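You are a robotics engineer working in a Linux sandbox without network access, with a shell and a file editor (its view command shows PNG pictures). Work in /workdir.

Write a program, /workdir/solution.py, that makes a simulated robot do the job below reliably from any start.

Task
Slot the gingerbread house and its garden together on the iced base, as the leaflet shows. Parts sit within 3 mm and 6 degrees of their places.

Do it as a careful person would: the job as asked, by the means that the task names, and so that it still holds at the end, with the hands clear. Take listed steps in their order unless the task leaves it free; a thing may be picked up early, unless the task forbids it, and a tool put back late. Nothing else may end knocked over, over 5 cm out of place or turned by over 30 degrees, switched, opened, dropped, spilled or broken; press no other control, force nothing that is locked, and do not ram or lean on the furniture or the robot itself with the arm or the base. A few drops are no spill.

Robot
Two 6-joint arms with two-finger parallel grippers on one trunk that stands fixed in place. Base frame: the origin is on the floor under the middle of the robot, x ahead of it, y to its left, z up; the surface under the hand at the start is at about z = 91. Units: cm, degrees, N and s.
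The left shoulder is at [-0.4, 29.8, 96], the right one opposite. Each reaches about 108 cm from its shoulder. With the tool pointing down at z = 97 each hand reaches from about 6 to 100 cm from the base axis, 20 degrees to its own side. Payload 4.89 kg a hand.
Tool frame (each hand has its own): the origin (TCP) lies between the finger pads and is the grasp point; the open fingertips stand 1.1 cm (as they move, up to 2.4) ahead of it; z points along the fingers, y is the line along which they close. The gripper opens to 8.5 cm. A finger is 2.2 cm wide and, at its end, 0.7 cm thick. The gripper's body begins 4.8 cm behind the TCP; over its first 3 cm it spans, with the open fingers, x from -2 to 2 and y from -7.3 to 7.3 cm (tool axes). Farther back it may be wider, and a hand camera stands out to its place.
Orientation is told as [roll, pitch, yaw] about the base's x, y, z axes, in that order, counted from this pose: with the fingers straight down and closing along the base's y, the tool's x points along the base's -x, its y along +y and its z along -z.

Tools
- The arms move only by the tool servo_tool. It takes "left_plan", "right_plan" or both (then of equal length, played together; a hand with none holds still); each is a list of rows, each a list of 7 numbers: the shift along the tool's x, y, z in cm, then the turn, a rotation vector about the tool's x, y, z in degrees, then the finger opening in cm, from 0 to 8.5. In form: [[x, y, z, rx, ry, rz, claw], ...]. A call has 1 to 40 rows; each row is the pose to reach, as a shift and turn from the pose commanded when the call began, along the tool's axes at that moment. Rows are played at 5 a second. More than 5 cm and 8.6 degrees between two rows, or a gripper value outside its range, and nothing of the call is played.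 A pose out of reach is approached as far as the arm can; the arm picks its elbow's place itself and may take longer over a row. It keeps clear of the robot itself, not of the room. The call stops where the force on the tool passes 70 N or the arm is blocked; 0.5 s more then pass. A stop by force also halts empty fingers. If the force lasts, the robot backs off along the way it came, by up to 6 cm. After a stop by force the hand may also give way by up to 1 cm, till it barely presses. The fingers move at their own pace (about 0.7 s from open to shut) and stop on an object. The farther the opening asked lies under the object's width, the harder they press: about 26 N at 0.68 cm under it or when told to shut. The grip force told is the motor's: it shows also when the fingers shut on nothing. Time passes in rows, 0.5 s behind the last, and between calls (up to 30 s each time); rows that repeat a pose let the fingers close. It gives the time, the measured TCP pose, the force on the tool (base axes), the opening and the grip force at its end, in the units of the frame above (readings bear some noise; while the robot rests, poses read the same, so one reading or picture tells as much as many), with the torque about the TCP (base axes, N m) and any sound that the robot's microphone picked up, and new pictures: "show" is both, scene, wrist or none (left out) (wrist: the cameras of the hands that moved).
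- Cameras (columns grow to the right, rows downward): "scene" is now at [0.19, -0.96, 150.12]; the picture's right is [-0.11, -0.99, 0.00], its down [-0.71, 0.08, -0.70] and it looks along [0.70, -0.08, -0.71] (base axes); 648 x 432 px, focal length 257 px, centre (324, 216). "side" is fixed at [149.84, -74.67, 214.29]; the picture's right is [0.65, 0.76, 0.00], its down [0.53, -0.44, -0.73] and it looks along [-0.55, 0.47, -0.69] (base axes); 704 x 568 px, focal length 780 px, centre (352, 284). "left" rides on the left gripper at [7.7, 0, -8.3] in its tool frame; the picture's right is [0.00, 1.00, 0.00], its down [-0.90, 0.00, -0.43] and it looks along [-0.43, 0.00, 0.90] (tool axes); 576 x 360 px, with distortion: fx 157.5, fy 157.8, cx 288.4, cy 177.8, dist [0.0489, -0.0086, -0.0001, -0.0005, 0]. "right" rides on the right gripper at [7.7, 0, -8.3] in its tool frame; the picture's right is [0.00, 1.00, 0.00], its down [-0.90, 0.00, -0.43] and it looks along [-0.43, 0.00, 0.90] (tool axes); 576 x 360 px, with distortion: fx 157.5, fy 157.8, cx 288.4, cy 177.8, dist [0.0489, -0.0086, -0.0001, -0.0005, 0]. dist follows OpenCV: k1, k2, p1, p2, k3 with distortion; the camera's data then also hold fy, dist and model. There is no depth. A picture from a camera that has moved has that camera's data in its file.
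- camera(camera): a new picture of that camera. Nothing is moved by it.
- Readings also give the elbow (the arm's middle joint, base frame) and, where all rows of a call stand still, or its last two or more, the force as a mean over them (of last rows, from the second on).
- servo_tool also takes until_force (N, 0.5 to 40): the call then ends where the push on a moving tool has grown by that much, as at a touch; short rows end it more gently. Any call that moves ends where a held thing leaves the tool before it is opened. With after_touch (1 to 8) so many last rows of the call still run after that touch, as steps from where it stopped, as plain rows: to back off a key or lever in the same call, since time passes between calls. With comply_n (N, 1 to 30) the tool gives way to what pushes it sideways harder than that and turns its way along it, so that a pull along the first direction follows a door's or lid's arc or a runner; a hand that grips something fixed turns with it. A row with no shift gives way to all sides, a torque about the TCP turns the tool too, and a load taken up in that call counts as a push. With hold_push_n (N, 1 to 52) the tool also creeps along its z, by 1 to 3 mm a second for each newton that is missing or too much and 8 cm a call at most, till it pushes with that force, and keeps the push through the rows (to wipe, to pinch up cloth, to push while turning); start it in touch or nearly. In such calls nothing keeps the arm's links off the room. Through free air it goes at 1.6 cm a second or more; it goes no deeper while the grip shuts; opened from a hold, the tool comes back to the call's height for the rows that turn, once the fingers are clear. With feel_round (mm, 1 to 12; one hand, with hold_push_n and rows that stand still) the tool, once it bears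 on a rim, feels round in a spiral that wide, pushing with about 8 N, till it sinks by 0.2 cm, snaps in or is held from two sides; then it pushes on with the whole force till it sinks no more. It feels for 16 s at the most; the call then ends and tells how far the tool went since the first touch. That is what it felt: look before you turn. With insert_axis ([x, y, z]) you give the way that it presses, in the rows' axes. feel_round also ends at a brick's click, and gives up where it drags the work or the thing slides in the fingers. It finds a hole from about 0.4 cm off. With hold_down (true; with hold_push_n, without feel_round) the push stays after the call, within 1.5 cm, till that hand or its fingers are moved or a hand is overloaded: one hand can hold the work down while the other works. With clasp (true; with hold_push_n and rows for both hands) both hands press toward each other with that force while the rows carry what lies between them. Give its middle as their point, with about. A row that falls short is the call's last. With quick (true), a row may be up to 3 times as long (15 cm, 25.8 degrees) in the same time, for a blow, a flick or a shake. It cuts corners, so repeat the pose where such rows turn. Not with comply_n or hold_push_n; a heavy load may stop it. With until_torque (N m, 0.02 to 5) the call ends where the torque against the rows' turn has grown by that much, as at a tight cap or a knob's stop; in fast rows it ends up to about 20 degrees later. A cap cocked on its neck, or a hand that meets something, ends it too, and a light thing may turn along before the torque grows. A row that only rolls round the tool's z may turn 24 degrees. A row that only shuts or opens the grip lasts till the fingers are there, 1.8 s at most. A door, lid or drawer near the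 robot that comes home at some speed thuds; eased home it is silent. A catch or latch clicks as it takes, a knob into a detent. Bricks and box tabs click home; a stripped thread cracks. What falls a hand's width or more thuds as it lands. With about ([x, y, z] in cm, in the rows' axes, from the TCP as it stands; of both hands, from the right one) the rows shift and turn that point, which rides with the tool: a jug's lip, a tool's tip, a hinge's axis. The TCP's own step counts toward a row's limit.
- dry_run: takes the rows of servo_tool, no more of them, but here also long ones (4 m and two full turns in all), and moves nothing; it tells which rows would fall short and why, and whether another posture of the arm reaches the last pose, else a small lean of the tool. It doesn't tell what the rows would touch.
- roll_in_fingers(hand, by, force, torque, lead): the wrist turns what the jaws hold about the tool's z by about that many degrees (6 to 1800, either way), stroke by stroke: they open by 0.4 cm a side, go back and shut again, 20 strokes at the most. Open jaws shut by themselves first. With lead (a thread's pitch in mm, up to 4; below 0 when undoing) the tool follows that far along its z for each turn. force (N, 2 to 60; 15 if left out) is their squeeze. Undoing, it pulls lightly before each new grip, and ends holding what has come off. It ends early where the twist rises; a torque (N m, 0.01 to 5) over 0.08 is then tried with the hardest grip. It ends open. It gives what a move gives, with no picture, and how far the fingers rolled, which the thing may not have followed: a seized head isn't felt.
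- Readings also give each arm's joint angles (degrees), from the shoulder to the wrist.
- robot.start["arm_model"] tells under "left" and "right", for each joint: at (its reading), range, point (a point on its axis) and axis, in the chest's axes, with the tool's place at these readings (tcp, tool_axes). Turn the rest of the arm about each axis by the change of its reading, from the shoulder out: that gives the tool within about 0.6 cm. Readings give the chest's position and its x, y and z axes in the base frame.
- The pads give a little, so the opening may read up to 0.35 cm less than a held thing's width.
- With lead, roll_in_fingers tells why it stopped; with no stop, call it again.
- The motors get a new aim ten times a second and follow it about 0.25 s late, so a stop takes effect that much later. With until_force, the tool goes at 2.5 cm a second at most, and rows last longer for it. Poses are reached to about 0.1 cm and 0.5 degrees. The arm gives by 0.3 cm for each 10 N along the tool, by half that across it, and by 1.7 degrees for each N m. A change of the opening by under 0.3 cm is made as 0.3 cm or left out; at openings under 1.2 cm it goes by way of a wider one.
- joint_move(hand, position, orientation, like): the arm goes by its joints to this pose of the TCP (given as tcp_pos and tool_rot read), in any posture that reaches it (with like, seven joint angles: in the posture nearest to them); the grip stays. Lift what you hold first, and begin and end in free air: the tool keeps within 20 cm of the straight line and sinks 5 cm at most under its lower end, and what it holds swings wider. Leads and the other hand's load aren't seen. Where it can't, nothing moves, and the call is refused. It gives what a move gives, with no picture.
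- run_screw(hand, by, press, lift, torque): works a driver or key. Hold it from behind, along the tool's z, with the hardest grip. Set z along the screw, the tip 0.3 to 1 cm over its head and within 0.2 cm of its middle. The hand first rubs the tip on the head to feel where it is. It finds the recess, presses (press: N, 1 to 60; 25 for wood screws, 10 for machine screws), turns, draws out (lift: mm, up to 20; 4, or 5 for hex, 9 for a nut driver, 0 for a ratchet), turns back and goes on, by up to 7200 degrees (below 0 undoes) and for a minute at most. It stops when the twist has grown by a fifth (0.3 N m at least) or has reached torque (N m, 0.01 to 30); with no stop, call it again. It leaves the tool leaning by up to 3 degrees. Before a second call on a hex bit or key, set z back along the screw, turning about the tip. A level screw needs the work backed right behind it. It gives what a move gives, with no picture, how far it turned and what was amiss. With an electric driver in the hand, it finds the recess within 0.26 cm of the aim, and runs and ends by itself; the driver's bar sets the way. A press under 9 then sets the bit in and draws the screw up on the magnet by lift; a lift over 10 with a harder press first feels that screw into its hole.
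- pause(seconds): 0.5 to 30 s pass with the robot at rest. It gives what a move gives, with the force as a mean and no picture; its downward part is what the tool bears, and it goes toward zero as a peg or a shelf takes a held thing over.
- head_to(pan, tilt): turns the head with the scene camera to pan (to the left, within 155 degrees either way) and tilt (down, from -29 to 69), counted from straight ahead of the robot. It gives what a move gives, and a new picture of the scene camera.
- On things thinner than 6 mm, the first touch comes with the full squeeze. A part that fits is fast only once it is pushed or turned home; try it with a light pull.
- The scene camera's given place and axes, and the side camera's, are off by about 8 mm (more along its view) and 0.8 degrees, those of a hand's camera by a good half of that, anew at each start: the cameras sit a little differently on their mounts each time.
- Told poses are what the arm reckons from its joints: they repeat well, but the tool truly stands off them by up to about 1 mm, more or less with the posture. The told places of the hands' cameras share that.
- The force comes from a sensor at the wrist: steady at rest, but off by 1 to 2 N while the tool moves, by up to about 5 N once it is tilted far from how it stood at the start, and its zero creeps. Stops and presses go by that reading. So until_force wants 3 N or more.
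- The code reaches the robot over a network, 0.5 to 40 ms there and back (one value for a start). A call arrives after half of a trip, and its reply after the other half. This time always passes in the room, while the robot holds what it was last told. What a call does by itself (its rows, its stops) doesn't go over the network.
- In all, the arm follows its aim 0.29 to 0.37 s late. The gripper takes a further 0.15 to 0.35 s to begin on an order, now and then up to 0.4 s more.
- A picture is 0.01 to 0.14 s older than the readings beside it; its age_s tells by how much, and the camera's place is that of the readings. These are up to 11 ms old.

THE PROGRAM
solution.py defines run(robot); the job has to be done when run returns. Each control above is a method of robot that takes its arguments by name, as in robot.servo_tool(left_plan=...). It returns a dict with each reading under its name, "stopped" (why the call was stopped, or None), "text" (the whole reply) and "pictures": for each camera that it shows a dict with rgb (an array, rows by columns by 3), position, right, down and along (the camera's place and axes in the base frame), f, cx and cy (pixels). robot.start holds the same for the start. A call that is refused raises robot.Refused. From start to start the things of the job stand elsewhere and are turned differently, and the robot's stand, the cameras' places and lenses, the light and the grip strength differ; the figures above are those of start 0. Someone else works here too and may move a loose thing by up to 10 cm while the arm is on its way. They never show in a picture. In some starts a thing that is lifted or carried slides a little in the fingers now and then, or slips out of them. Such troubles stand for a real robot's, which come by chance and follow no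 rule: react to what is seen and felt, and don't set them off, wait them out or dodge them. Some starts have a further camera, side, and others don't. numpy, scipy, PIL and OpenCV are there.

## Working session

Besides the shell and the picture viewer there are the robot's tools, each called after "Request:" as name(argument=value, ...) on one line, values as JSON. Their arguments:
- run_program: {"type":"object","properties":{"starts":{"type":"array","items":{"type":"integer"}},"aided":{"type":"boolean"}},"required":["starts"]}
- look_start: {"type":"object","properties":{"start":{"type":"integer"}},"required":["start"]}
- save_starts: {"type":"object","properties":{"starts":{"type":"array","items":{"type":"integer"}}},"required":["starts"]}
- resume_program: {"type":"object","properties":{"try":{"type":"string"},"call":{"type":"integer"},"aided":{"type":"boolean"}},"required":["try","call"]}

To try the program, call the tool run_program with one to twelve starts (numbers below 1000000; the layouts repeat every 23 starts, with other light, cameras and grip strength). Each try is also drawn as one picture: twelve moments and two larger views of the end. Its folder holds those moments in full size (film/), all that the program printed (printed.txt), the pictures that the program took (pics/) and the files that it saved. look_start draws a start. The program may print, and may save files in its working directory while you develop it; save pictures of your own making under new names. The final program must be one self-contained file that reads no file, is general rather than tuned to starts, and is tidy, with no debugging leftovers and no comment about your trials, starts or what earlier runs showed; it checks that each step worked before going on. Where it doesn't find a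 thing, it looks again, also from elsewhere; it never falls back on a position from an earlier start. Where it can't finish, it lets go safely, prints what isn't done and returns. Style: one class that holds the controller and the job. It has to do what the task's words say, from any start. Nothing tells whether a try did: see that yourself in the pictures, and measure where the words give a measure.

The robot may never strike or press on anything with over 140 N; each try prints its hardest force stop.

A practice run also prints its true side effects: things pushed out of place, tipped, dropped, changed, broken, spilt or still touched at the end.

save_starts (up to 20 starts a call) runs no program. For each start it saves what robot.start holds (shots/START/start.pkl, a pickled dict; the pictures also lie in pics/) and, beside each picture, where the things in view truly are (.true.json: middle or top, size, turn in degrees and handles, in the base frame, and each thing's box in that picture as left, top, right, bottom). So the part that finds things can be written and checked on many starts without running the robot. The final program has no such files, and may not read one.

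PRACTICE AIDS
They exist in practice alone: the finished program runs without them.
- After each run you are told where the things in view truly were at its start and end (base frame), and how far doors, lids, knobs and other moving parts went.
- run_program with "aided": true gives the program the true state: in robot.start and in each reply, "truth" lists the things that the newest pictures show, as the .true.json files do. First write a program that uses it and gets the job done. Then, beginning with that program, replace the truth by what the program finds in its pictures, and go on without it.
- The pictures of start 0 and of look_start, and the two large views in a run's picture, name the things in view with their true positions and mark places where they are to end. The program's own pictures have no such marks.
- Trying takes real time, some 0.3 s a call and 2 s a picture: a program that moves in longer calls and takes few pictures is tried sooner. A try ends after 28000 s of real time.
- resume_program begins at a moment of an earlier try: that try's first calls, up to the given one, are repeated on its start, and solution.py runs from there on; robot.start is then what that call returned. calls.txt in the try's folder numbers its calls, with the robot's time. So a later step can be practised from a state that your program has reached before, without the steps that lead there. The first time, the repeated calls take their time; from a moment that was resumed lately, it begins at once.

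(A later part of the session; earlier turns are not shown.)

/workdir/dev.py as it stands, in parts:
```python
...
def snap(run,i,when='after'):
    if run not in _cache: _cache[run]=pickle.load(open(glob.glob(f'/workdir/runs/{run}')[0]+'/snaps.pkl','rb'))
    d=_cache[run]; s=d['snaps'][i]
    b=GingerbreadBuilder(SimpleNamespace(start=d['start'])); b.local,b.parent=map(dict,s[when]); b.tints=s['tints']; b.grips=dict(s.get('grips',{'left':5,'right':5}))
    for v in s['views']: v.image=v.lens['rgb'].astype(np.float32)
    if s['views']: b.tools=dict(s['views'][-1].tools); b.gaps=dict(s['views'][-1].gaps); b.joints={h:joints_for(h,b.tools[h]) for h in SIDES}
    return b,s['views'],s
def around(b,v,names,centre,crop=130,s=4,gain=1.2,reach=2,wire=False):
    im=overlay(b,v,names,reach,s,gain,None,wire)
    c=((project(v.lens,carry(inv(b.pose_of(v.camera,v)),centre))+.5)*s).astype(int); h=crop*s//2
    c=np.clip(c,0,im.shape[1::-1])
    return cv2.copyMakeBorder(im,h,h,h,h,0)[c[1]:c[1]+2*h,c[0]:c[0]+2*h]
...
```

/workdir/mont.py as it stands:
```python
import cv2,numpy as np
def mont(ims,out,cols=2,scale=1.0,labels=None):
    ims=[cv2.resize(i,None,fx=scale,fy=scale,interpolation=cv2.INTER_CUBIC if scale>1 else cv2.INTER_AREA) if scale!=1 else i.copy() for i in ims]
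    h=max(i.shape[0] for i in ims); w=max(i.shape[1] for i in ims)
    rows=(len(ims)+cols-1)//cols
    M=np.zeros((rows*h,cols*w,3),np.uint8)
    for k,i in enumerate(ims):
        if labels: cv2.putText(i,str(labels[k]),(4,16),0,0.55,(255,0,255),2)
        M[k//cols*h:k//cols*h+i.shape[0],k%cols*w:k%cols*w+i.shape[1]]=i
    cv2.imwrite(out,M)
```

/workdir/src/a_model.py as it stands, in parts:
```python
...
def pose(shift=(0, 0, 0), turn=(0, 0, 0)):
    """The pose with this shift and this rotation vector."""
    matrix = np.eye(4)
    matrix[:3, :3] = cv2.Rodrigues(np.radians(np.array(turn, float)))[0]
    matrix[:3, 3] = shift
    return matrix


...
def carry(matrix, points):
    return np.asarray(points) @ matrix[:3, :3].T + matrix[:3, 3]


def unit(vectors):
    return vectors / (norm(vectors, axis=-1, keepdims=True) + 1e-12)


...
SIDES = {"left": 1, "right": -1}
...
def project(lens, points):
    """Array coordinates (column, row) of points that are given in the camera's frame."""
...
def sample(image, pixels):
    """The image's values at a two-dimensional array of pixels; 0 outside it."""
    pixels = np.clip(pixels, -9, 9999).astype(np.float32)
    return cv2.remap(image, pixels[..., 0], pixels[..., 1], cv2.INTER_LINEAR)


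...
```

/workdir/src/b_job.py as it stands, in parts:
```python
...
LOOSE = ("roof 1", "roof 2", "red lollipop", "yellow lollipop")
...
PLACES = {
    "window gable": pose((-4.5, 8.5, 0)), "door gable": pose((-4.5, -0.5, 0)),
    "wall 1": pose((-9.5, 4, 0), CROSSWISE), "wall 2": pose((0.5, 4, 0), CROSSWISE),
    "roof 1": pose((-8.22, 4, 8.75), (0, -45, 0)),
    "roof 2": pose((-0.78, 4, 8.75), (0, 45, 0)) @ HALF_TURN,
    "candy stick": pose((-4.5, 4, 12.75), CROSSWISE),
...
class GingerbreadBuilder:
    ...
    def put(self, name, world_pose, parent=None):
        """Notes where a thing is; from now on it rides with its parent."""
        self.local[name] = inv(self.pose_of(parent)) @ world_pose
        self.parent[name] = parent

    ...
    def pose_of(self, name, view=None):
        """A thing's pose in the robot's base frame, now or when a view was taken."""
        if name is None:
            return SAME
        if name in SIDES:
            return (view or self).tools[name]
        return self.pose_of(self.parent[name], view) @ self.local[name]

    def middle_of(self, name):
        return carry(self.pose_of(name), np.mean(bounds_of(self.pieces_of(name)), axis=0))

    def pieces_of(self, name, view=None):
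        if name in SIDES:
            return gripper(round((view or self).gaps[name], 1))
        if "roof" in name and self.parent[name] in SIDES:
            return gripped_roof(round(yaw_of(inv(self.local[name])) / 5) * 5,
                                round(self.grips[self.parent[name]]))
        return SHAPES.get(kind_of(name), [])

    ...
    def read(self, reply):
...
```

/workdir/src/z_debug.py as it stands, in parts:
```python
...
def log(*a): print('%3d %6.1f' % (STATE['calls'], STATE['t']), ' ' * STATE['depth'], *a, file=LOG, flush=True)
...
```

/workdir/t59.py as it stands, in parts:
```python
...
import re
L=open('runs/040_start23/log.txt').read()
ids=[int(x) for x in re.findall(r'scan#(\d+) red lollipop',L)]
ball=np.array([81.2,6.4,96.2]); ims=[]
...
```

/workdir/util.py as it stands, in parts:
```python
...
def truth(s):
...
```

```bash
cd /workdir; cat src/a_model.py | sed -n 1,260p; cat src/z_debug.py; cat mk tri
```

```text
"""Slots the gingerbread house and its garden together on the iced base.

Every thing is modelled as a set of convex pieces. The same models serve to find the things in
the pictures, to measure their poses by their edges, and to keep the hands clear of them.
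Lengths are in cm, angles in degrees, forces in N. A pose is a 4 x 4 matrix.
"""
from collections import namedtuple
from functools import lru_cache
from itertools import chain, islice, product
from types import SimpleNamespace

import cv2
import numpy as np
from numpy.linalg import inv, norm
from scipy.sparse.csgraph import dijkstra
from scipy.spatial import ConvexHull
from scipy.spatial.distance import cdist
from scipy.spatial.transform import Rotation

# ---------------------------------------------------------------- poses

X, Y, UP = np.eye(3)


def pose(shift=(0, 0, 0), turn=(0, 0, 0)):
    """The pose with this shift and this rotation vector."""
    matrix = np.eye(4)
    matrix[:3, :3] = cv2.Rodrigues(np.radians(np.array(turn, float)))[0]
    matrix[:3, 3] = shift
    return matrix


def step(numbers):
    return pose(numbers[:3], numbers[3:6])


def numbers_of(matrix):
    """The shift and the rotation vector of a pose, as six numbers."""
    return np.r_[matrix[:3, 3], Rotation.from_matrix(matrix[:3, :3]).as_rotvec(degrees=True)]


def carry(matrix, points):
    return np.asarray(points) @ matrix[:3, :3].T + matrix[:3, 3]


def unit(vectors):
    return vectors / (norm(vectors, axis=-1, keepdims=True) + 1e-12)


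def from_axes(origin, z_axis, y_hint):
    """The pose with this z axis whose y axis is nearest to the hint."""
    z = unit(np.array(z_axis, float))
    x = unit(np.cross(y_hint, z))
    return np.vstack([np.c_[x, np.cross(z, x), z, origin], [0, 0, 0, 1]])


def angle(a, b):
    return np.degrees(np.arccos(np.clip(unit(a) @ unit(b), -1, 1)))


def turn_onto(a, b):
    """The least turn that takes one direction onto another."""
    return pose(turn=unit(np.cross(a, b)) * angle(a, b))


def ramp(value, zero_at, one_at):
    return np.clip((value - zero_at) / (one_at - zero_at), 0, 1)


SAME = pose()
HALF_TURN = pose(turn=(0, 0, 180))
FINGERS_DOWN = pose(turn=(0, 180, 0))

# ---------------------------------------------------------------- shapes

COLOURS = {
    "table": (130, 124, 112), "wood": (112, 92, 66), "white": (135, 133, 130),
    "hole": (42, 34, 26), "ginger": (96, 55, 28), "green": (30, 68, 38), "pink": (135, 95, 104),
    "red": (112, 32, 31), "yellow": (128, 100, 23), "stick": (148, 146, 143),
    "black": (30, 29, 28), "paper": (135, 133, 130), "shade": (95, 92, 88), "room": (90, 90, 90), "unknown": (0, 0, 0)}
COLOUR_NUMBER = {name: number for number, name in enumerate(COLOURS)}
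UNMEASURED = [COLOUR_NUMBER[name] for name in ("paper", "shade", "wood", "unknown")]
ANY_BRIGHTNESS = [COLOUR_NUMBER[name] for name in ("room", "yellow")]
LOG_COLOUR = np.log(np.array(list(COLOURS.values())) + 6.0)


def piece(colour, corners, spacing=0.35):
    """A convex piece: its planes, and points along its edges with their directions."""
    corners = np.unique(np.round(corners, 5), axis=0)
    planes = np.unique(ConvexHull(corners).equations.round(4) + 0.0, axis=0)
    lies_on = (np.abs(corners @ planes[:, :3].T + planes[:, 3]) < 3e-3).astype(int)
    points, directions = [], []
    for i, j in np.argwhere(np.triu(lies_on @ lies_on.T >= 2, 1)):
        edge = corners[j] - corners[i]
        if norm(edge) > 0.05:
            count = int(np.ceil(norm(edge) / spacing))
            points += [corners[i] + edge * (k + 0.5) / count for k in range(count)]
            directions += [unit(edge)] * count
    low, high = corners.min(0), corners.max(0)
    bounds = np.r_[np.c_[np.eye(3), -high], np.c_[-np.eye(3), low]]
    return SimpleNamespace(
        colour=COLOUR_NUMBER[colour], corners=corners, planes=np.r_[planes, bounds],
        low=low, high=high, centre=(low + high) / 2, radius=norm(high - low) / 2,
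        points=np.array(points), directions=np.array(directions))


def box(colour, x, y, z, spacing=0.35):
    return piece(colour, list(product(x, y, z)), spacing)


def plate(colour, middle, *sides):
    """A plate 0.8 thick from convex outlines (x, z): one across its middle, the others mirrored."""
    outlines = [middle + [(-x, z) for x, z in middle]]
    outlines += [[(sign * x, z) for x, z in side] for side in sides for sign in (1, -1)]
    return [piece(colour, [(x, y, z) for x, z in outline for y in (-0.4, 0.4)])
            for outline in outlines]


def rod(colour, radius, span, at=SAME, spacing=0.35):
    """A round rod along z."""
    turns = np.arange(16) * np.pi / 8
    ring = 1.013 * radius * np.c_[np.cos(turns), np.sin(turns)]
    return piece(colour, carry(at, [(x, y, z) for x, y in ring for z in span]), spacing)


def directions_all_round(count):
    z = np.linspace(-1, 1, 2 * count + 1)[1::2]
    turns = np.arange(count) * np.pi * (3 - np.sqrt(5))
    return np.c_[np.sqrt(1 - z * z) * np.cos(turns), np.sqrt(1 - z * z) * np.sin(turns), z]


def marking(x, y, length, width=0.9, z=0):
    """The mouth of a slot."""
    return box("hole", (x - length / 2, x + length / 2), (y - width / 2, y + width / 2),
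               (z - 0.01, z + 0.01), max(0.25, length / 20))


def leaning(colour, across, heights):
    """A patch of the leaflet, which leans back."""
    return piece(colour, [(x, 0.47 * z + y, z) for x, y, z in product(across, (0, 0.5), heights)], 2)


def lollipop(colour):
    """Its origin is the middle of the ball; the stick points along -z."""
    return [piece(colour, 1.215 * directions_all_round(110)), rod("paper", 0.27, (-STICK, -1.1), spacing=0.2)]


TABLE_TOP = 91.0
BOARD_TOP = 92.2
BASE_TOP = 94.6
STICK = 5.2
ALONG_X = pose(turn=(0, 90, 0))
GABLE_SIDES = ([(4.55, 0), (5.45, 0), (5.45, 3), (4.55, 3)],
               [(5.45, 0), (6.9, 0), (6.9, 5), (5.45, 6.45)],
               [(6.9, 0), (8, 0), (8, 5.05), (7.47, 5.57), (6.9, 5)])
TREE_TIERS = ([(0.45, 0.8), (3.2, 0.8), (2.05, 3.4), (0.45, 3.4)],
              [(0.45, 3.4), (2.6, 3.4), (1.35, 5.8), (0.45, 5.8)])

# A plate's origin is where its middle meets the top of the base; the base's is on its top.
SHAPES = {
    "table": [box("table", (19, 125), (-75, 95), (-4, 0), 50)],
    "mast": [box("unknown", (-9, 3), (-4, 4), (80, 140), 50),
             box("unknown", (-12, 7), (-10, 10), (140, 165), 50)],
    "board": [box("wood", (-12.5, 67.3), (-25.65, 7.65), (-1.2, 0), 1.5),
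              box("wood", (-9.5, 9.5), (-10.8, 6.3), (0, 2.2), 1),
              box("wood", (45.5, 64.5), (-9.05, 6.75), (0, 2.2), 1),
              *[box("wood", (x - 0.5, x + 0.5), (-13.4, -11.4), (0, 1), 1) for x in (51, 59)],
              *[marking(0, y, 16.3 if y >= 0 else 13.1, z=2.2) for y in (-9, -4.5, 0, 4.5)],
              *[marking(x, y, 6.8, z=2.2) for x, y in product((50, 60), (-3.2, 1, 5.2))],
              *[marking(x, -7.6, 0.66, 0.66, 2.2) for x in (51.5, 58.5)]],
    "leaflet": [leaning("paper", (-21, 21), (0, 26.7)), leaning("hole", (-19.7, 10.6), (24.5, 26.1)),
                *[leaning("hole", (x - 1.6, x + 1.6), (z - 1.2, z + 1.2))
                  for x, z in ((-5.2, 20.8), (5.2, 20.8), (15.4, 20.8), (-4.5, 12.5), (5, 12.5),
                               (-2.4, 5.6), (11.2, 5.6))]],
    "base": [box("white", (-14, 14), (-11, 11), (-0.02, 0), 1.2),
             box("shade", (-14, 14), (-11, 11), (-2.1, -0.02), 1.5),
             box("unknown", (-14.5, 14.5), (-11.5, 11.5), (-2.4, -2.1), 1.5),
             marking(-4.5, 8.5, 5.1), marking(-7.5, -0.5, 2.5), marking(-1.5, -0.5, 2.5),
             marking(9.5, 5.5, 2.5), marking(9.5, -4.5, 2.5),
             marking(-10.1, -9.2, 3.7), marking(1.1, -9.2, 3.7),
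             marking(-8.5, -5.5, 0.66, 0.66), marking(-0.5, -5.5, 0.66, 0.66),
             *[rod("hole", 0.68, (-0.01, 0.03), pose((-4.5, -2.2 - 1.95 * k, 0)))
               for k in range(5)]],
    "door gable": plate("ginger", [(1.5, 5.1), (1.5, 10.4), (0, 11.9)],
                        [(1.5, 0), (4.55, 0), (4.55, 7.35), (1.5, 10.4)],
                        [(0, 5.1), (1.5, 4.3), (1.5, 5.1)],
                        [(1.8, 0), (1.8, -1.2), (4.2, -1.2), (4.2, 0)], *GABLE_SIDES),
    "window gable": plate("ginger", [(4.55, 0), (4.55, 7.35), (0, 11.9)],
                          [(0, 0), (0, -1.2), (2.5, -1.2), (2.5, 0)], *GABLE_SIDES),
    "wall": plate("ginger", [(6.4, 3), (6.4, 6)], [(0, 0), (4.05, 0), (4.05, 3), (0, 3)],
                  [(4.95, 0), (6.4, 0), (6.4, 3), (4.95, 3)]),
    "lower tree half": plate("green", [(0.45, -1.2), (0.45, 3.8)], *TREE_TIERS,
                             [(0.45, -1.2), (1.2, -1.2), (1.2, 0.8), (0.45, 0.8)],
                             [(0.45, 5.8), (1.85, 5.8), (1.06, 7.5), (0.45, 7.5)]),
    "pointed tree half": plate("green", [(1.85, 5.8), (0, 9.8)], *TREE_TIERS,
                               [(0.45, 0), (1.2, 0), (1.2, 0.8), (0.45, 0.8)],
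                               [(0, 3.8), (0.45, 3.8), (0.45, 5.8), (0, 5.8)]),
    "fence": plate("ginger", [(0.6, 0), (0.6, 2.7), (0, 3.3)],
                   [(0, 0), (0, -1.2), (1.8, -1.2), (1.8, 0)],
                   *[[(x - 0.6, 0), (x + 0.6, 0), (x + 0.6, 2.7), (x, 3.3), (x - 0.6, 2.7)]
                     for x in (1.2, 2.4)]),
    "roof": [box("ginger", (-4.9, 4.9), (-6.5, 6.5), (-0.4, 0.4), 0.5), rod("pink", 1, (0.4, 2.2))],
    "candy stick": [rod("red" if k % 2 else "stick", 0.6,
                        (11 * k / 15 - 5.5, 11 * (k + 1) / 15 - 5.5), ALONG_X) for k in range(15)],
    "red lollipop": lollipop("red"),
    "yellow lollipop": lollipop("yellow"),
}


@lru_cache(maxsize=None)
def gripped_roof(yaw, force):
    """A roof gives a little between pads that close square to this direction."""
    turn = pose(turn=(0, 0, yaw))
    squash = turn @ np.diag([1, 0.985 - 0.004 * force, 1, 1]) @ inv(turn)
    return [piece(list(COLOURS)[p.colour], carry(squash, p.corners)) for p in SHAPES["roof"]]


# ---------------------------------------------------------------- the robot

SIDES = {"left": 1, "right": -1}
UPPER_ARM, FOREARM, SIDE_STEP, WRIST_STEP, HAND_LENGTH = 42.5, 39.2, 13.4, 10.0, 24.21
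SHOULDER, ARM_RADIUS = np.array([6.0, -42.0, 96.0]), 6.0
JOINT_RANGE = np.array([(-24.5, 110), (-60, 100), (16, 150), (-55, 260), (22, 158), (-168, 168)])
STEPS = np.array([0.1, 0.1, 0.1, 0.5, 0.5, 0.5])  # the arm moves by whole steps of this size


def other(hand):
    return "left" if hand == "right" else "right"


def finger_tip(gap):
    """How far the finger tips stand ahead of the TCP."""
    return np.sqrt(5.7 ** 2 - (gap / 2 - 0.6) ** 2) - 3.3


@lru_cache(maxsize=None)
def gripper(gap):
    """The pieces of a hand and its camera at this opening, in its tool frame."""
    g, tip = gap / 2, finger_tip(gap)
    links = [("black", 1.1, [(g, tip), (g + 0.72, tip), (g + 0.72, tip - 3.8), (g, tip - 3.8)]),
             ("unknown", 1.1, [(g + 0.7, tip - 0.65), (g + 1.45, tip - 0.9),
                               (g + 1.45, tip - 4), (g + 0.7, tip - 4)]),
             ("unknown", 1.4, [(g, tip - 3.8), (g + 1.45, tip - 3.9), (g + 3.1, tip - 4.6),
                               (g + 3.1, tip - 6), (g, tip - 6.3)]),
             ("unknown", 1.4, [(g + 3.1, tip - 4.6), (6.4 + 0.2 * g, -6.6 - 0.5 * g),
                               (6.4 + 0.2 * g, -8.5 - 0.4 * g), (3, -10), (g + 1.5, tip - 6)]),
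             ("unknown", 2.0, [(g, tip - 4.9), (g + 1.4, tip - 4.9), (2, -10), (0.6, -10)])]
    pieces = [piece(colour, [(x, sign * y, z) for y, z in outline for x in (-half, half)], 0.5)
              for colour, half, outline in links for sign in (1, -1)]
    palm = [(x, sign * y, z) for half, y, z in ((1.9, 2.8, -4.8), (3.2, 4, -7), (3.8, 4, -9.3))
            for x in (-half, half) for sign in (1, -1)]
    return pieces + [piece("unknown", palm, 0.7), rod("unknown", 4, (-19, -9.3), spacing=2),
                     box("unknown", (-6.2, -3.5), (-2, 2), (-12.5, -8), 0.7),
                     box("unknown", (4, 9.7), (-2.4, 2.4), (-12, -7.8), 0.7)]


@lru_cache(maxsize=None)
def gripper_points(gap):
    """Points all over a hand, each with the room that it is to keep."""
    points = np.vstack([array for p in gripper(gap) for array in (p.points, p.corners)])


import pickle, time, traceback, copy
np.set_printoptions(suppress=True, precision=2, linewidth=170)
LOG = open('log.txt', 'w'); SNAPS = []; STATE = dict(calls=0, t=0, truth={}, depth=0)
def log(*a): print('%3d %6.1f' % (STATE['calls'], STATE['t']), ' ' * STATE['depth'], *a, file=LOG, flush=True)
class Spy:
    def __init__(self, robot): self.robot = robot; self.start = robot.start; self.Refused = robot.Refused
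    def __getattr__(self, k):
        def call(**kw):
            try: r = getattr(self.robot, k)(**kw)
            except self.Refused as e: log('REFUSED', e); raise
            STATE['calls'] += 1; STATE['t'] = r['t']
            for p in (r.get('pictures') or {}).values(): p['call'] = STATE['calls']
            if 'out of reach' in r['text']: log('SHORT', r['text'].split('out of reach')[1][:130].replace('\n', ' '))
            for h in SIDES:
                if norm(r[h + '_contact_force']) > 7.5: log('FORCE', h, r[h + '_contact_force'])
            if r.get('truth'): STATE['truth'] = r['truth']
            if r['stopped']: log('STOP', r['stopped'].replace('the force on the tool changed by as much as was asked','touch')[:150])
            return r
        return call
def traced(name, show):
    inner = getattr(GingerbreadBuilder, name)
    def outer(self, *a, **k):
        before = (dict(self.local), dict(self.parent)); t = time.process_time(); STATE['depth'] += 1
        r = inner(self, *a, **k); STATE['depth'] -= 1
        text = show(self, r, *a, **k)
        if text is not None:
            views = [x for x in a if isinstance(x, list) and x and isinstance(x[0], SimpleNamespace)]
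            tag = ''
            if views and name in ('recognise', 'measure_held', 'recognise_base', 'scan', 'find_stick'):
                light = [SimpleNamespace(**dict(vars(v), image=None)) for v in views[0]]
                SNAPS.append(dict(what=name, args=[x for x in a if isinstance(x, str)], views=light, before=before, after=(dict(self.local), dict(self.parent)), tints=dict(self.tints), grips=dict(self.grips), truth=STATE['truth']))
                tag = '#%d' % (len(SNAPS) - 1)
            log(name + tag, *[x for x in a if isinstance(x, str)], text, '(%.0fs)' % (time.process_time() - t) if time.process_time() - t > 4 else '')
        return r
    setattr(GingerbreadBuilder, name, outer)
def where(s, n):
    if n not in s.local: return 'unknown'
    p = s.parent[n]
    if p == 'base': return 'off place %s' % min((numbers_of(inv(PLACES[n]) @ s.local[n] @ inv(t)) for _, t in s.seats(n)), key=lambda x: norm(x[3:]))
    if p == 'board': return 'off rack %s' % numbers_of(inv(pose(RACKED[n])) @ s.local[n])
    T = s.pose_of(n); return 'mid %s yaw %.1f tilt %.1f' % (s.middle_of(n), yaw_of(T), angle(T[:3, 2], UP))
def shares(s, names, views): return [round(float(s.match(names, [v])), 2) for v in views]
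traced('scan', lambda s, r, n, *a: '%.2f %s' % (r, where(s, n)))
traced('find_stick', lambda s, r, n, v, d: '%.2f %s %s' % (r, np.array([s.stick_scores(n, x, UP[None])[0] for x in v]), numbers_of(s.local[n] @ HOLD[n]) if s.parent[n] in SIDES else where(s, n)))
traced('measure_stick', lambda s, r, g, n: '%s at %s way %s' % (r, s.tools[g.hand][:3, 3], -s.local[n][:3, 2]))
traced('calibrate', lambda s, r, h: '%s %s' % (r, where(s, 'base')))
traced('locate_board', lambda s, r: '%s %s' % (r, numbers_of(s.pose_of('board'))))
traced('recognise_base', lambda s, r, v: '%s %s %s' % (r, where(s, 'base'), shares(s, ['base'], v)))
traced('recognise', lambda s, r, n, v: '%s %s %s' % (r, where(s, n), shares(s, [n], v)))
HOLD = {}
def picked(s, r, g, n):
    h = g.hand; HOLD[n] = g.hold; return h + ' MAKESHIFT' * g.makeshift + ' %s gap %.2f grip %.1f lean %.0f joints %s F %s' % (r, s.gaps[h], s.grips[h], angle(s.tools[h][:3, 2], -UP), s.joints[h].round(), s.forces[h])
traced('take', picked)
traced('hand_over', lambda s, r, g, n: '%s -> %s' % (g.hand, r.hand))
traced('drag', lambda s, r, n: '%s F %s' % (r, s.forces[r or 'left']))
traced('ease_home', lambda s, r, g, n: where(s, n))
traced('tumble', lambda s, r, n, v, d: '%.2f %.2f %s' % (r, s.match([n], v), where(s, n)))
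traced('reach_for', lambda s, r, n, g: None if r else 'NO GRASP')
traced('measure_held', lambda s, r, g, n, v, reach: '%s slip %s %s' % (r, numbers_of(s.local[n] @ HOLD[n]), shares(s, [n], v)))
traced('align', lambda s, r, h, n, w: 'foot %s turn %s F %s' % (carry(inv(w) @ s.pose_of(n), (0, 0, HANDLING[kind_of(n)].foot)) - (0, 0, HANDLING[kind_of(n)].foot), numbers_of(inv(w) @ s.pose_of(n))[3:], s.forces[h]))
traced('lower', lambda s, r, g, n, *a: 'height %.2f F %s grip %.1f' % (r, s.forces[g.hand], s.grips[g.hand]))
traced('set_fingers', lambda s, r, h, o: 'ask %.2f gap %.2f grip %.1f' % (o, s.gaps[h], s.grips[h]) if o not in (2, 1.8, 2.4, 3.6, 2.8, 6.4, 7, 7.6) else None)
traced('let_go', lambda s, r, h, n, *a: where(s, n))
traced('travel', lambda s, r, h, g: None if r else 'FAILED to %s' % g[:3, 3])
traced('look', lambda s, r, h, p, *a, **k: None if r else 'NONE at %s' % np.array(p))
traced('place', lambda s, r, g, n: '%s lean %.0f joints %s' % (s.parent[n] == 'base', angle(s.tools[g.hand][:3, 2], -UP), s.joints[g.hand].round()))
traced('set_down', lambda s, r, h, n, o: where(s, n))
traced('way_in', lambda s, r, n, seat, aside: '%d stages aside %s %s' % (len(r), aside, [where(s, x) for x in SUPPORTS[n]]) if n in SUPPORTS else None)
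traced('assemble', lambda s, r, n: '==== %s' % r)
traced('inspect', lambda s, r: '%s' % r)
STATES = {}; RESUME = None
_assemble = GingerbreadBuilder.assemble
def assemble(self, name):
    STATES.setdefault(name, (STATE['calls'], dict(self.local), dict(self.parent), dict(self.tints), dict(self.openings)))
    pickle.dump(STATES, open('states.pkl', 'wb'))
    return _assemble(self, name)
GingerbreadBuilder.assemble = assemble
def resumed(robot):
    name, (calls, local, parent, tints, openings) = pickle.loads(RESUME)
    r = robot.servo_tool(left_plan=[[0] * 6 + [openings['left']]], right_plan=[[0] * 6 + [openings['right']]], show='wrist')
    spy = Spy(robot); spy.start = r; STATE['calls'] = calls + 1
    b = GingerbreadBuilder(spy); b.local, b.parent, b.tints, b.openings = local, parent, tints, openings
    b.survey = lambda: True; todo = list(PLACES)[list(PLACES).index(name):]; inner = b.assemble
    b.assemble = lambda n: inner(n) if n in todo or len(STATES) >= len(todo) else True
    return b
for _n in ('survey', 'assemble', 'inspect'):
    def _wrap(inner):
        def outer(self, *a):
            try: return inner(self, *a)
            except Exception: log('EXCEPTION', traceback.format_exc()); raise
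        return outer
    setattr(GingerbreadBuilder, _n, _wrap(getattr(GingerbreadBuilder, _n)))
def run(robot):
    b = resumed(robot) if RESUME else GingerbreadBuilder(Spy(robot))
    try: b.build()
    except Exception: log(traceback.format_exc()); print(traceback.format_exc()[-600:])
    pickle.dump(dict(snaps=SNAPS, start=b.robot.start), open('snaps.pkl', 'wb'))
    print('cpu %.0f' % time.process_time())
#!/bin/bash
cd /workdir
if [ "$1" = final ]; then cat src/a_model.py src/b_job.py src/b2_job.py src/c_run.py > solution.py
else cat src/a_model.py src/b_job.py src/b2_job.py src/c_run.py src/${1:-z_debug}.py > solution.py; fi
python3 -c "import solution"
#!/bin/bash
# tri RUNPREFIX : triage
for d in runs/$1_*; do r=$(basename $d); echo "== $r tilt $(grep 'calibrate right' $d/log.txt | awk '{print $NF}' | head -1) $(tail -1 $d/log.txt | awk '{print $1,$2}') $(head -1 $d/printed.txt | cut -c1-60)"
./lg $r | grep "STOP\|SHORT\|REFUSED\|EXCEPT\|set_down\|drag\|assemble.*False\|take.*False\|place .* False\|NO GRASP\|ease_home\|hand_over\|lower.*height \([1-9]\|0\.[4-9]\)" | sed 's/ joints.*//; s/off place.*//; s/ F \[.*//; s/stopped in row [0-9]* //; s/; the commanded.*//; s/lower tree half/LT/; s/pointed tree half/PT/; s/ lollipop//; s/ mid.*//' | cut -c1-70 | tr '\n' ';' | sed 's/ *;/; /g'; echo; done
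```

```bash
cd /workdir; cat > t60.py <<'E'
from dev import *
import re
L=open('runs/040_start23/log.txt').read()
ids=[int(x) for x in re.findall(r'scan#(\d+) red lollipop',L)]
ball=np.array([81.2,6.4,96.2])
for i in ids[:5]:
    b,v,s=snap('040_start23',i,'before')
    if len(v) in (1,3): continue
    b.put('red lollipop',pose(ball))
    print(b.pose_of('leaflet')[:3,3])
    for view in v:
        px=project(view.lens,carry(inv(b.pose_of(view.camera,view)),ball[None]))
        who=[]
        for name in [*SIDES, *{*PLACES, "leaflet"}.intersection(b.local).difference(['red lollipop'])]:
            mask = np.ones(view.image.shape[:2], np.float32)
            to_camera = inv(b.pose_of(view.camera, view)) @ b.pose_of(name, view)
            for p in b.pieces_of(name, view):
                seen = carry(to_camera, np.vstack([p.corners, p.points]))
                seen = seen[unit(seen)[:, 2] > 0.3]
                if len(seen) and norm(carry(to_camera, p.centre)) > 3:
                    cv2.fillConvexPoly(mask, cv2.convexHull(project(view.lens, seen).round().astype(np.int32)), 0)
            if sample(mask,px[None])[0,0]<.5: who.append(name)
        print(view.camera,px,who)
    break
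print({n:b.pose_of(n)[:3,3] for n in LOOSE if n in b.local})
E
python3 t60.py
```

```text
[81.2 19.6 91. ]
scene camera [[305.08 176.13]] ['leaflet']
left camera [[192.26 249.63]] ['left', 'leaflet']
left camera [[108.35 143.85]] ['leaflet']
left camera [[391.22 205.93]] ['leaflet']
left camera [[312.06 111.96]] ['leaflet']
right camera [[255.64 245.93]] ['leaflet']
right camera [[278.97 190.77]] ['leaflet']
right camera [[322.79 283.59]] ['leaflet']
right camera [[423.42 242.95]] ['leaflet']
{'roof 1': array([46.74, 26.13, 92.58]), 'roof 2': array([ 52.25, -37.8 ,  92.6 ]), 'red lollipop': array([81.2,  6.4, 96.2])}
```

```bash
cd /workdir; python3 - <<'E'
from util import *
import json
for s in (0,):
    t=truth(s)
    for k,v in (t.items() if isinstance(t,dict) else enumerate(t)):
        print(k, json.dumps(v)[:230])
E
./lgs 040_start23 0 40 | head -30; ls runs/040_start23 runs/040_start23/pics | head -30
```

```text
0 {"name": "candy stick", "centre": [62.4, -27.7, 93.6], "size": [1.2, 11.0, 1.2], "yaw": 4.0, "tilt": 0, "foot_top_z": [93.0, 94.2], "box": [131, 204, 181, 213]}
1 {"name": "door gable", "centre": [71.3, 28.0, 99.1], "size": [16.0, 0.8, 13.1], "yaw": -86.0, "tilt": 0, "foot_top_z": [92.5, 105.6], "box": [346, 235, 424, 259]}
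2 {"name": "gingerbread fence", "centre": [71.2, -22.1, 94.8], "size": [6.0, 0.8, 4.5], "yaw": -86.0, "tilt": 0, "foot_top_z": [92.5, 97.0], "box": [170, 235, 200, 248]}
3 {"name": "gingerbread fence", "centre": [71.9, -32.1, 94.8], "size": [6.0, 0.8, 4.5], "yaw": -86.0, "tilt": 0, "foot_top_z": [92.5, 97.0], "box": [130, 238, 162, 250]}
4 {"name": "gingerbread roof", "centre": [46.6, 26.1, 93.5], "size": [9.8, 13.0, 2.6], "yaw": -97.0, "tilt": 0, "foot_top_z": [92.2, 94.8], "box": [358, 103, 432, 172]}
5 {"name": "gingerbread roof", "centre": [52.2, -37.9, 93.5], "size": [9.8, 13.0, 2.6], "yaw": -70.0, "tilt": 0, "foot_top_z": [92.2, 94.8], "box": [46, 130, 137, 199]}
6 {"name": "gingerbread wall", "centre": [66.8, 27.7, 95.5], "size": [12.8, 0.8, 6.0], "yaw": -86.0, "tilt": 0, "foot_top_z": [92.5, 98.5], "box": [377, 220, 421, 237]}
7 {"name": "gingerbread wall", "centre": [62.3, 27.4, 95.5], "size": [12.8, 0.8, 6.0], "yaw": -86.0, "tilt": 0, "foot_top_z": [92.5, 98.5], "box": [361, 205, 426, 222]}
8 {"name": "iced base", "centre": [52.3, 0.2, 93.4], "size": [29.0, 23.0, 2.4], "yaw": 46.0, "tilt": 0, "foot_top_z": [92.2, 94.6], "box": [181, 69, 351, 234]}
9 {"name": "lower tree half", "centre": [75.4, -21.8, 96.9], "size": [6.4, 0.8, 8.7], "yaw": -86.0, "tilt": 0, "foot_top_z": [92.5, 101.2], "box": [176, 247, 194, 260]}
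10 {"name": "lower tree half", "centre": [76.1, -31.8, 96.9], "size": [6.4, 0.8, 8.7], "yaw": -86.0, "tilt": 0, "foot_top_z": [92.5, 101.2], "box": [135, 249, 168, 266]}
11 {"name": "pointed tree half", "centre": [79.6, -21.6, 97.4], "size": [6.4, 0.8, 9.8], "yaw": -86.0, "tilt": 0, "foot_top_z": [92.5, 102.3]}
12 {"name": "pointed tree half", "centre": [80.3, -31.6, 97.4], "size": [6.4, 0.8, 9.8], "yaw": -86.0, "tilt": 0, "foot_top_z": [92.5, 102.3], "box": [157, 260, 174, 264]}
13 {"name": "red lollipop", "centre": [81.2, 6.3, 94.2], "size": [2.4, 2.3, 6.4], "yaw": 178.0, "tilt": 0, "foot_top_z": [91.0, 97.4], "box": [292, 253, 299, 273]}
14 {"name": "window gable", "centre": [75.8, 28.3, 99.1], "size": [16.0, 0.8, 13.1], "yaw": -86.0, "tilt": 0, "foot_top_z": [92.5, 105.6], "box": [345, 248, 417, 279]}
15 {"name": "yellow lollipop", "centre": [48.7, -25.5, 92.5], "size": [2.4, 2.3, 6.4], "yaw": 42.0, "tilt": 102, "foot_top_z": [90.4, 94.6], "box": [140, 137, 156, 167]}
16 calibrate left True mid [52.37 0.21 93.5 ] yaw 46.2 tilt 0.1 
31 calibrate right True mid [52.29 0.26 93.44] yaw 46.1 tilt 0.1 
runs/040_start23:
calls.txt
film
film.png
log.txt
pics
printed.txt
snaps.pkl
solution.py
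states.pkl

runs/040_start23/pics:
000_left.json
000_left.png
000_right.json
000_right.png
000_scene.json
000_scene.png
004_scene.json
004_scene.png
005_scene.json
005_scene.png
008_left.json
008_left.png
011_left.json
011_left.png
014_left.json
014_left.png
016_left.json
016_left.png
```

View /workdir/runs/040_start23/pics/005_scene.png

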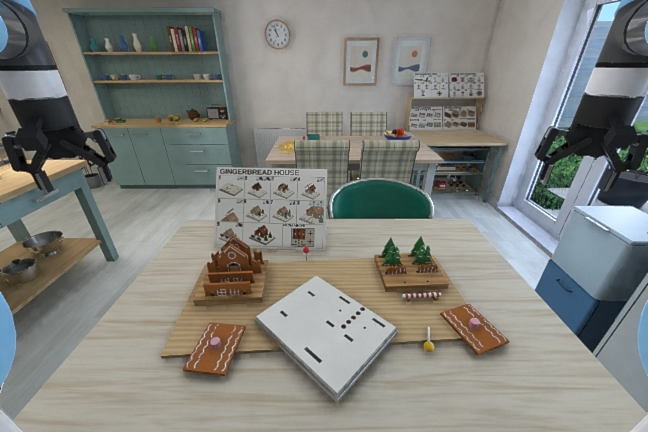

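```bash
cd /workdir; grep -n "leaflet\|red lollipop" runs/040_start23/log.txt | cut -c1-150 | head -24
```

```text
3:  4   10.4  scan#2 leaflet 0.52 mid [ 87.72  19.6  104.35] yaw -90.0 tilt 0.0 
25: 74  231.2  scan#17 red lollipop 0.03 mid [ 60.01 -30.19  90.5 ] yaw 0.0 tilt 0.0 
26: 80  247.6   scan#18 red lollipop 0.00 mid [ 61.61 -26.99  93.  ] yaw 0.0 tilt 0.0 
27: 80  247.6  recognise#19 red lollipop False mid [ 60.01 -30.19  90.5 ] yaw 0.0 tilt 0.0 [0.0, 0.0, 0.0] 
28: 86  262.4   scan#20 red lollipop 0.00 mid [ 62.01 -30.19  90.  ] yaw 0.0 tilt 0.0 
29: 86  262.4  recognise#21 red lollipop False mid [ 60.01 -30.19  93.71] yaw 0.0 tilt 0.0 [0.0, 0.0, 0.0] 
30:105  316.3  scan#22 red lollipop 0.01 mid [ 54.81 -27.79  95.5 ] yaw 0.0 tilt 0.0 
31:111  331.4   scan#23 red lollipop 0.00 mid [ 62.41 -30.59  90.5 ] yaw 0.0 tilt 0.0 
32:111  331.4  recognise#24 red lollipop False mid [ 54.81 -27.79  95.5 ] yaw 0.0 tilt 0.0 [0.0, 0.0, 0.0] 
33:117  347.1   scan#25 red lollipop 0.00 mid [ 62.41 -24.59  90.  ] yaw 0.0 tilt 0.0 
34:117  347.1  recognise#26 red lollipop False mid [ 54.81 -27.79  93.71] yaw 0.0 tilt 0.0 [0.0, 0.0, 0.0] 
35:136  400.5  scan#27 red lollipop 0.01 mid [ 54.81 -27.79  95.5 ] yaw 0.0 tilt 0.0 
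36:142  416.9   scan#28 red lollipop 0.00 mid [ 62.01 -31.79  93.  ] yaw 0.0 tilt 0.0 
37:142  416.9  recognise#29 red lollipop False mid [ 54.81 -27.79  95.5 ] yaw 0.0 tilt 0.0 [0.0, 0.0, 0.0] 
38:148  432.9   scan#30 red lollipop 0.02 mid [ 61.21 -29.79  93.  ] yaw 0.0 tilt 0.0 
39:148  432.9  recognise#31 red lollipop False mid [ 54.81 -27.79  93.71] yaw 0.0 tilt 0.0 [0.0, 0.0, 0.0] 
40:167  489.1  scan#32 red lollipop 0.01 mid [ 54.81 -27.79  95.5 ] yaw 0.0 tilt 0.0 
41:173  504.7   scan#33 red lollipop 0.00 mid [ 62.41 -30.19  90.  ] yaw 0.0 tilt 0.0 
42:173  504.7  recognise#34 red lollipop False mid [ 54.81 -27.79  95.5 ] yaw 0.0 tilt 0.0 [0.0, 0.0, 0.0] 
232:660 2180.8    scan#125 red lollipop 0.00 mid [ 42.01 -40.59  90.  ] yaw 0.0 tilt 0.0 
233:660 2180.8   recognise#126 red lollipop False mid [ 54.81 -27.79  93.71] yaw 0.0 tilt 0.0 [0.0, 0.0, 0.0] 
234:666 2196.9    scan#127 red lollipop 0.00 mid [ 42.01 -40.59  90.  ] yaw 0.0 tilt 0.0 
235:666 2196.9   recognise#128 red lollipop False mid [ 54.81 -27.79  93.71] yaw 0.0 tilt 0.0 [0.0, 0.0, 0.0] 
236:685 2250.4   scan#129 red lollipop 0.00 mid [48.41 -3.39 90.5 ] yaw 0.0 tilt 0.0 
```

```bash
cd /workdir; cat > t61.py <<'E'
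from dev import *
ims=[]
b,v,s=snap('040_start23',2,'after')
x=v[0]
print(b.pose_of('leaflet')[:3,3])
ims.append(around(b,x,['leaflet'],b.middle_of('leaflet'),150,4,1.2,wire=True))
b,v,s=snap('040_start23',22,'before')
for k in (4,6):
    ims.append(around(b,v[k],['leaflet'],np.array([84,10,100]),200,3,1.2,wire=True))
cv2.imwrite('pics/w.png',np.hstack(ims))
E
python3 t61.py; grep -h "scan#2 leaflet" runs/040_*/log.txt | cut -c1-90
```

```text
[81.2 19.6 91. ]
  4   10.4  scan#2 leaflet 0.52 mid [ 87.72  19.6  104.35] yaw -90.0 tilt 0.0 
  4   10.6  scan#2 leaflet 0.52 mid [ 99.32  35.6  104.35] yaw -90.0 tilt 0.0 
  4   10.4  scan#2 leaflet 0.59 mid [ 88.12  31.6  104.35] yaw -90.0 tilt 0.0 
  4   10.0  scan#2 leaflet 0.56 mid [ 91.72  17.2  104.35] yaw -90.0 tilt 0.0 
  4   11.0  scan#2 leaflet 0.56 mid [ 89.72  45.6  104.35] yaw -90.0 tilt 0.0 
  4   10.1  scan#2 leaflet 0.53 mid [ 91.32  36.   104.35] yaw -90.0 tilt 0.0 
  4   10.2  scan#2 leaflet 0.55 mid [ 86.92  35.6  104.35] yaw -90.0 tilt 0.0 
  4   10.1  scan#2 leaflet 0.58 mid [ 89.72  14.8  104.35] yaw -90.0 tilt 0.0 
  4   10.2  scan#2 leaflet 0.48 mid [ 96.12  26.8  104.35] yaw -90.0 tilt 0.0 
  4   10.1  scan#2 leaflet 0.46 mid [ 99.72  42.4  104.35] yaw -90.0 tilt 0.0 
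  4   10.4  scan#2 leaflet 0.43 mid [ 90.12  29.2  104.35] yaw -90.0 tilt 0.0 
  4   10.3  scan#2 leaflet 0.63 mid [ 90.52  20.4  104.35] yaw -90.0 tilt 0.0 
```

View /workdir/pics/w.png

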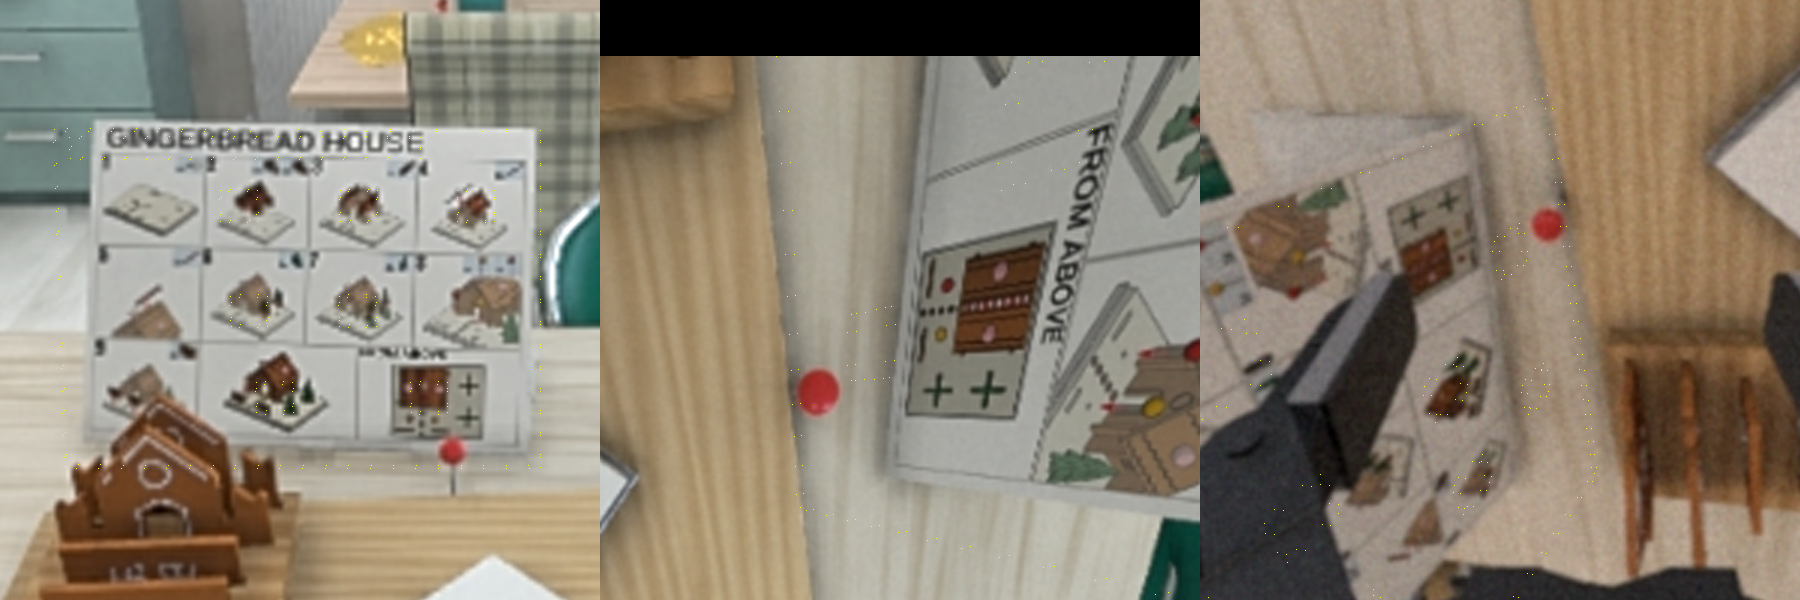

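```bash
cd /workdir; cat > t62.py <<'E'
from dev import *
b,v,s=snap('040_start23',22,'before')
b0,v0,_=snap('040_start23',2,'after')
views=[(b0,v0[0])]+[(b,x) for x in v[1:]]
def rect(bb,x,foot,slope,s=8):
    U,V=np.meshgrid(np.arange(45,-5,-1/s),np.arange(36,-4,-1/s))
    P=np.dstack([foot+slope*V,U,91+V])
    seen=carry(inv(bb.pose_of(x.camera,x)),P)
    px=project(x.lens,seen); im=sample(x.image,px)*(unit(seen)[...,2]>.35)[...,None]
    return im
def gray(im): 
    g=im.mean(2).astype(np.float32); return g-cv2.GaussianBlur(g,(0,0),6)
best=[]
for foot in np.arange(82,92,.5):
  for slope in np.arange(.2,.7,.04):
    g=[gray(rect(bb,x,foot,slope,4))[40:130,40:170] for bb,x in (views[0],views[2],views[4],views[6],views[8])]
    sc=sum((g[0]*h).sum()/np.sqrt((g[0]**2).sum()*(h**2).sum()+1e-6) for h in g[1:])
    best.append((sc,foot,slope))
best.sort(reverse=True); print(np.array(best[:5]))
_,foot,slope=best[0]
ims=[np.clip(rect(*views[k],foot,slope)[:,:,::-1]*1.2,0,255).astype(np.uint8) for k in (0,2,4,6)]
cv2.imwrite('pics/w.png',np.hstack(ims))
E
python3 t62.py
```

```text
[[ 0.15 89.5   0.2 ]
 [ 0.14 89.    0.24]
 [ 0.13 89.5   0.24]
 [ 0.12 84.5   0.48]
 [ 0.12 84.    0.52]]
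```

View /workdir/pics/w.png

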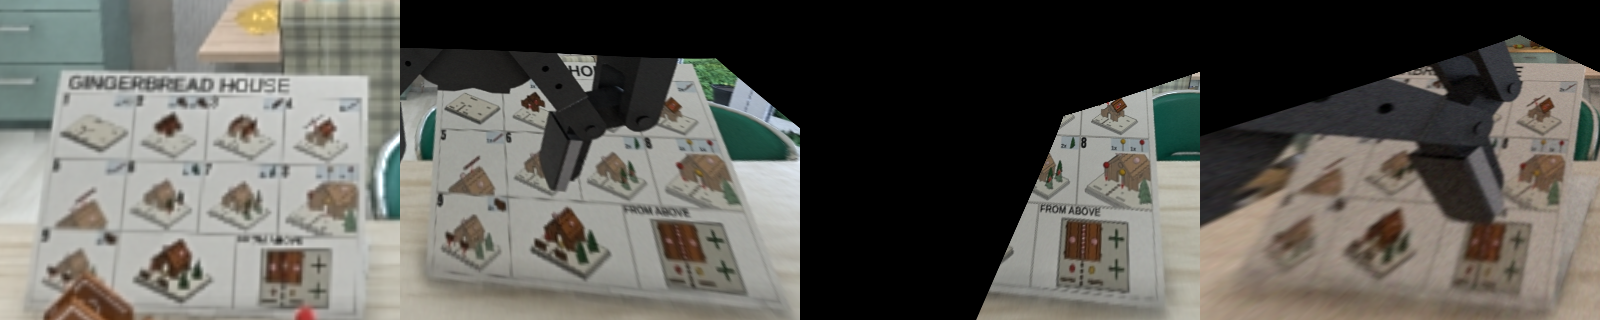

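```bash
cd /workdir; cat > t62.py <<'E'
from dev import *
from scipy.optimize import minimize
b,v,s=snap('040_start23',22,'before')
b0,v0,_=snap('040_start23',2,'after')
views=[(b0,v0[0])]+[(b,x) for x in v[1:]]
def rect(bb,x,foot,slope,yaw,s=8,y0=19.6):
    U,V=np.meshgrid(np.arange(-25,25,1/s),np.arange(32,-4,-1/s))
    T=pose((foot,y0,91),(0,0,-90+yaw))
    P=carry(T,np.dstack([U,slope*V,V]))
    seen=carry(inv(bb.pose_of(x.camera,x)),P)
    px=project(x.lens,seen); im=sample(x.image,px)*(unit(seen)[...,2]>.35)[...,None]
    return im
def gray(im,k): 
    g=im.mean(2).astype(np.float32); ok=cv2.erode((g>55).astype(np.uint8)|0,np.ones((1,1)))
    g=np.clip(g,50,None); return (cv2.GaussianBlur(g,(0,0),k)-cv2.GaussianBlur(g,(0,0),3*k+2))
def score(p,k=2):
    g=[gray(rect(*views[i],*p,4),k)[70:120,100:170] for i in (2,4,6,8)]
    return sum((g[i]*g[j]).sum()/np.sqrt((g[i]**2).sum()*(g[j]**2).sum()+1e-6) for i in range(4) for j in range(i))
best=sorted(((score((f,sl,y)),f,sl,y) for f in np.arange(82,92,1) for sl in (.2,.35,.5,.65) for y in range(-16,17,4)),reverse=True)
print(np.array(best[:4]))
r=minimize(lambda p:-score(p,1),best[0][1:],method='Nelder-Mead',options=dict(initial_simplex=np.array(best[0][1:])+np.vstack([np.zeros(3),np.diag([.5,.05,2])])))
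print(r.x,r.fun)
ims=[np.clip(rect(*views[k],*r.x)[:,:,::-1]*1.2,0,255).astype(np.uint8) for k in (0,2,4,6)]
cv2.imwrite('pics/w.png',np.hstack(ims))
E
python3 t62.py
```

```text
[[  2.27  89.     0.5   -4.  ]
 [  2.19  89.     0.65  -8.  ]
 [  2.16  90.     0.65 -12.  ]
 [  2.15  90.     0.5   -8.  ]]
[88.39  0.58 -3.69] -2.2586047649383545
```

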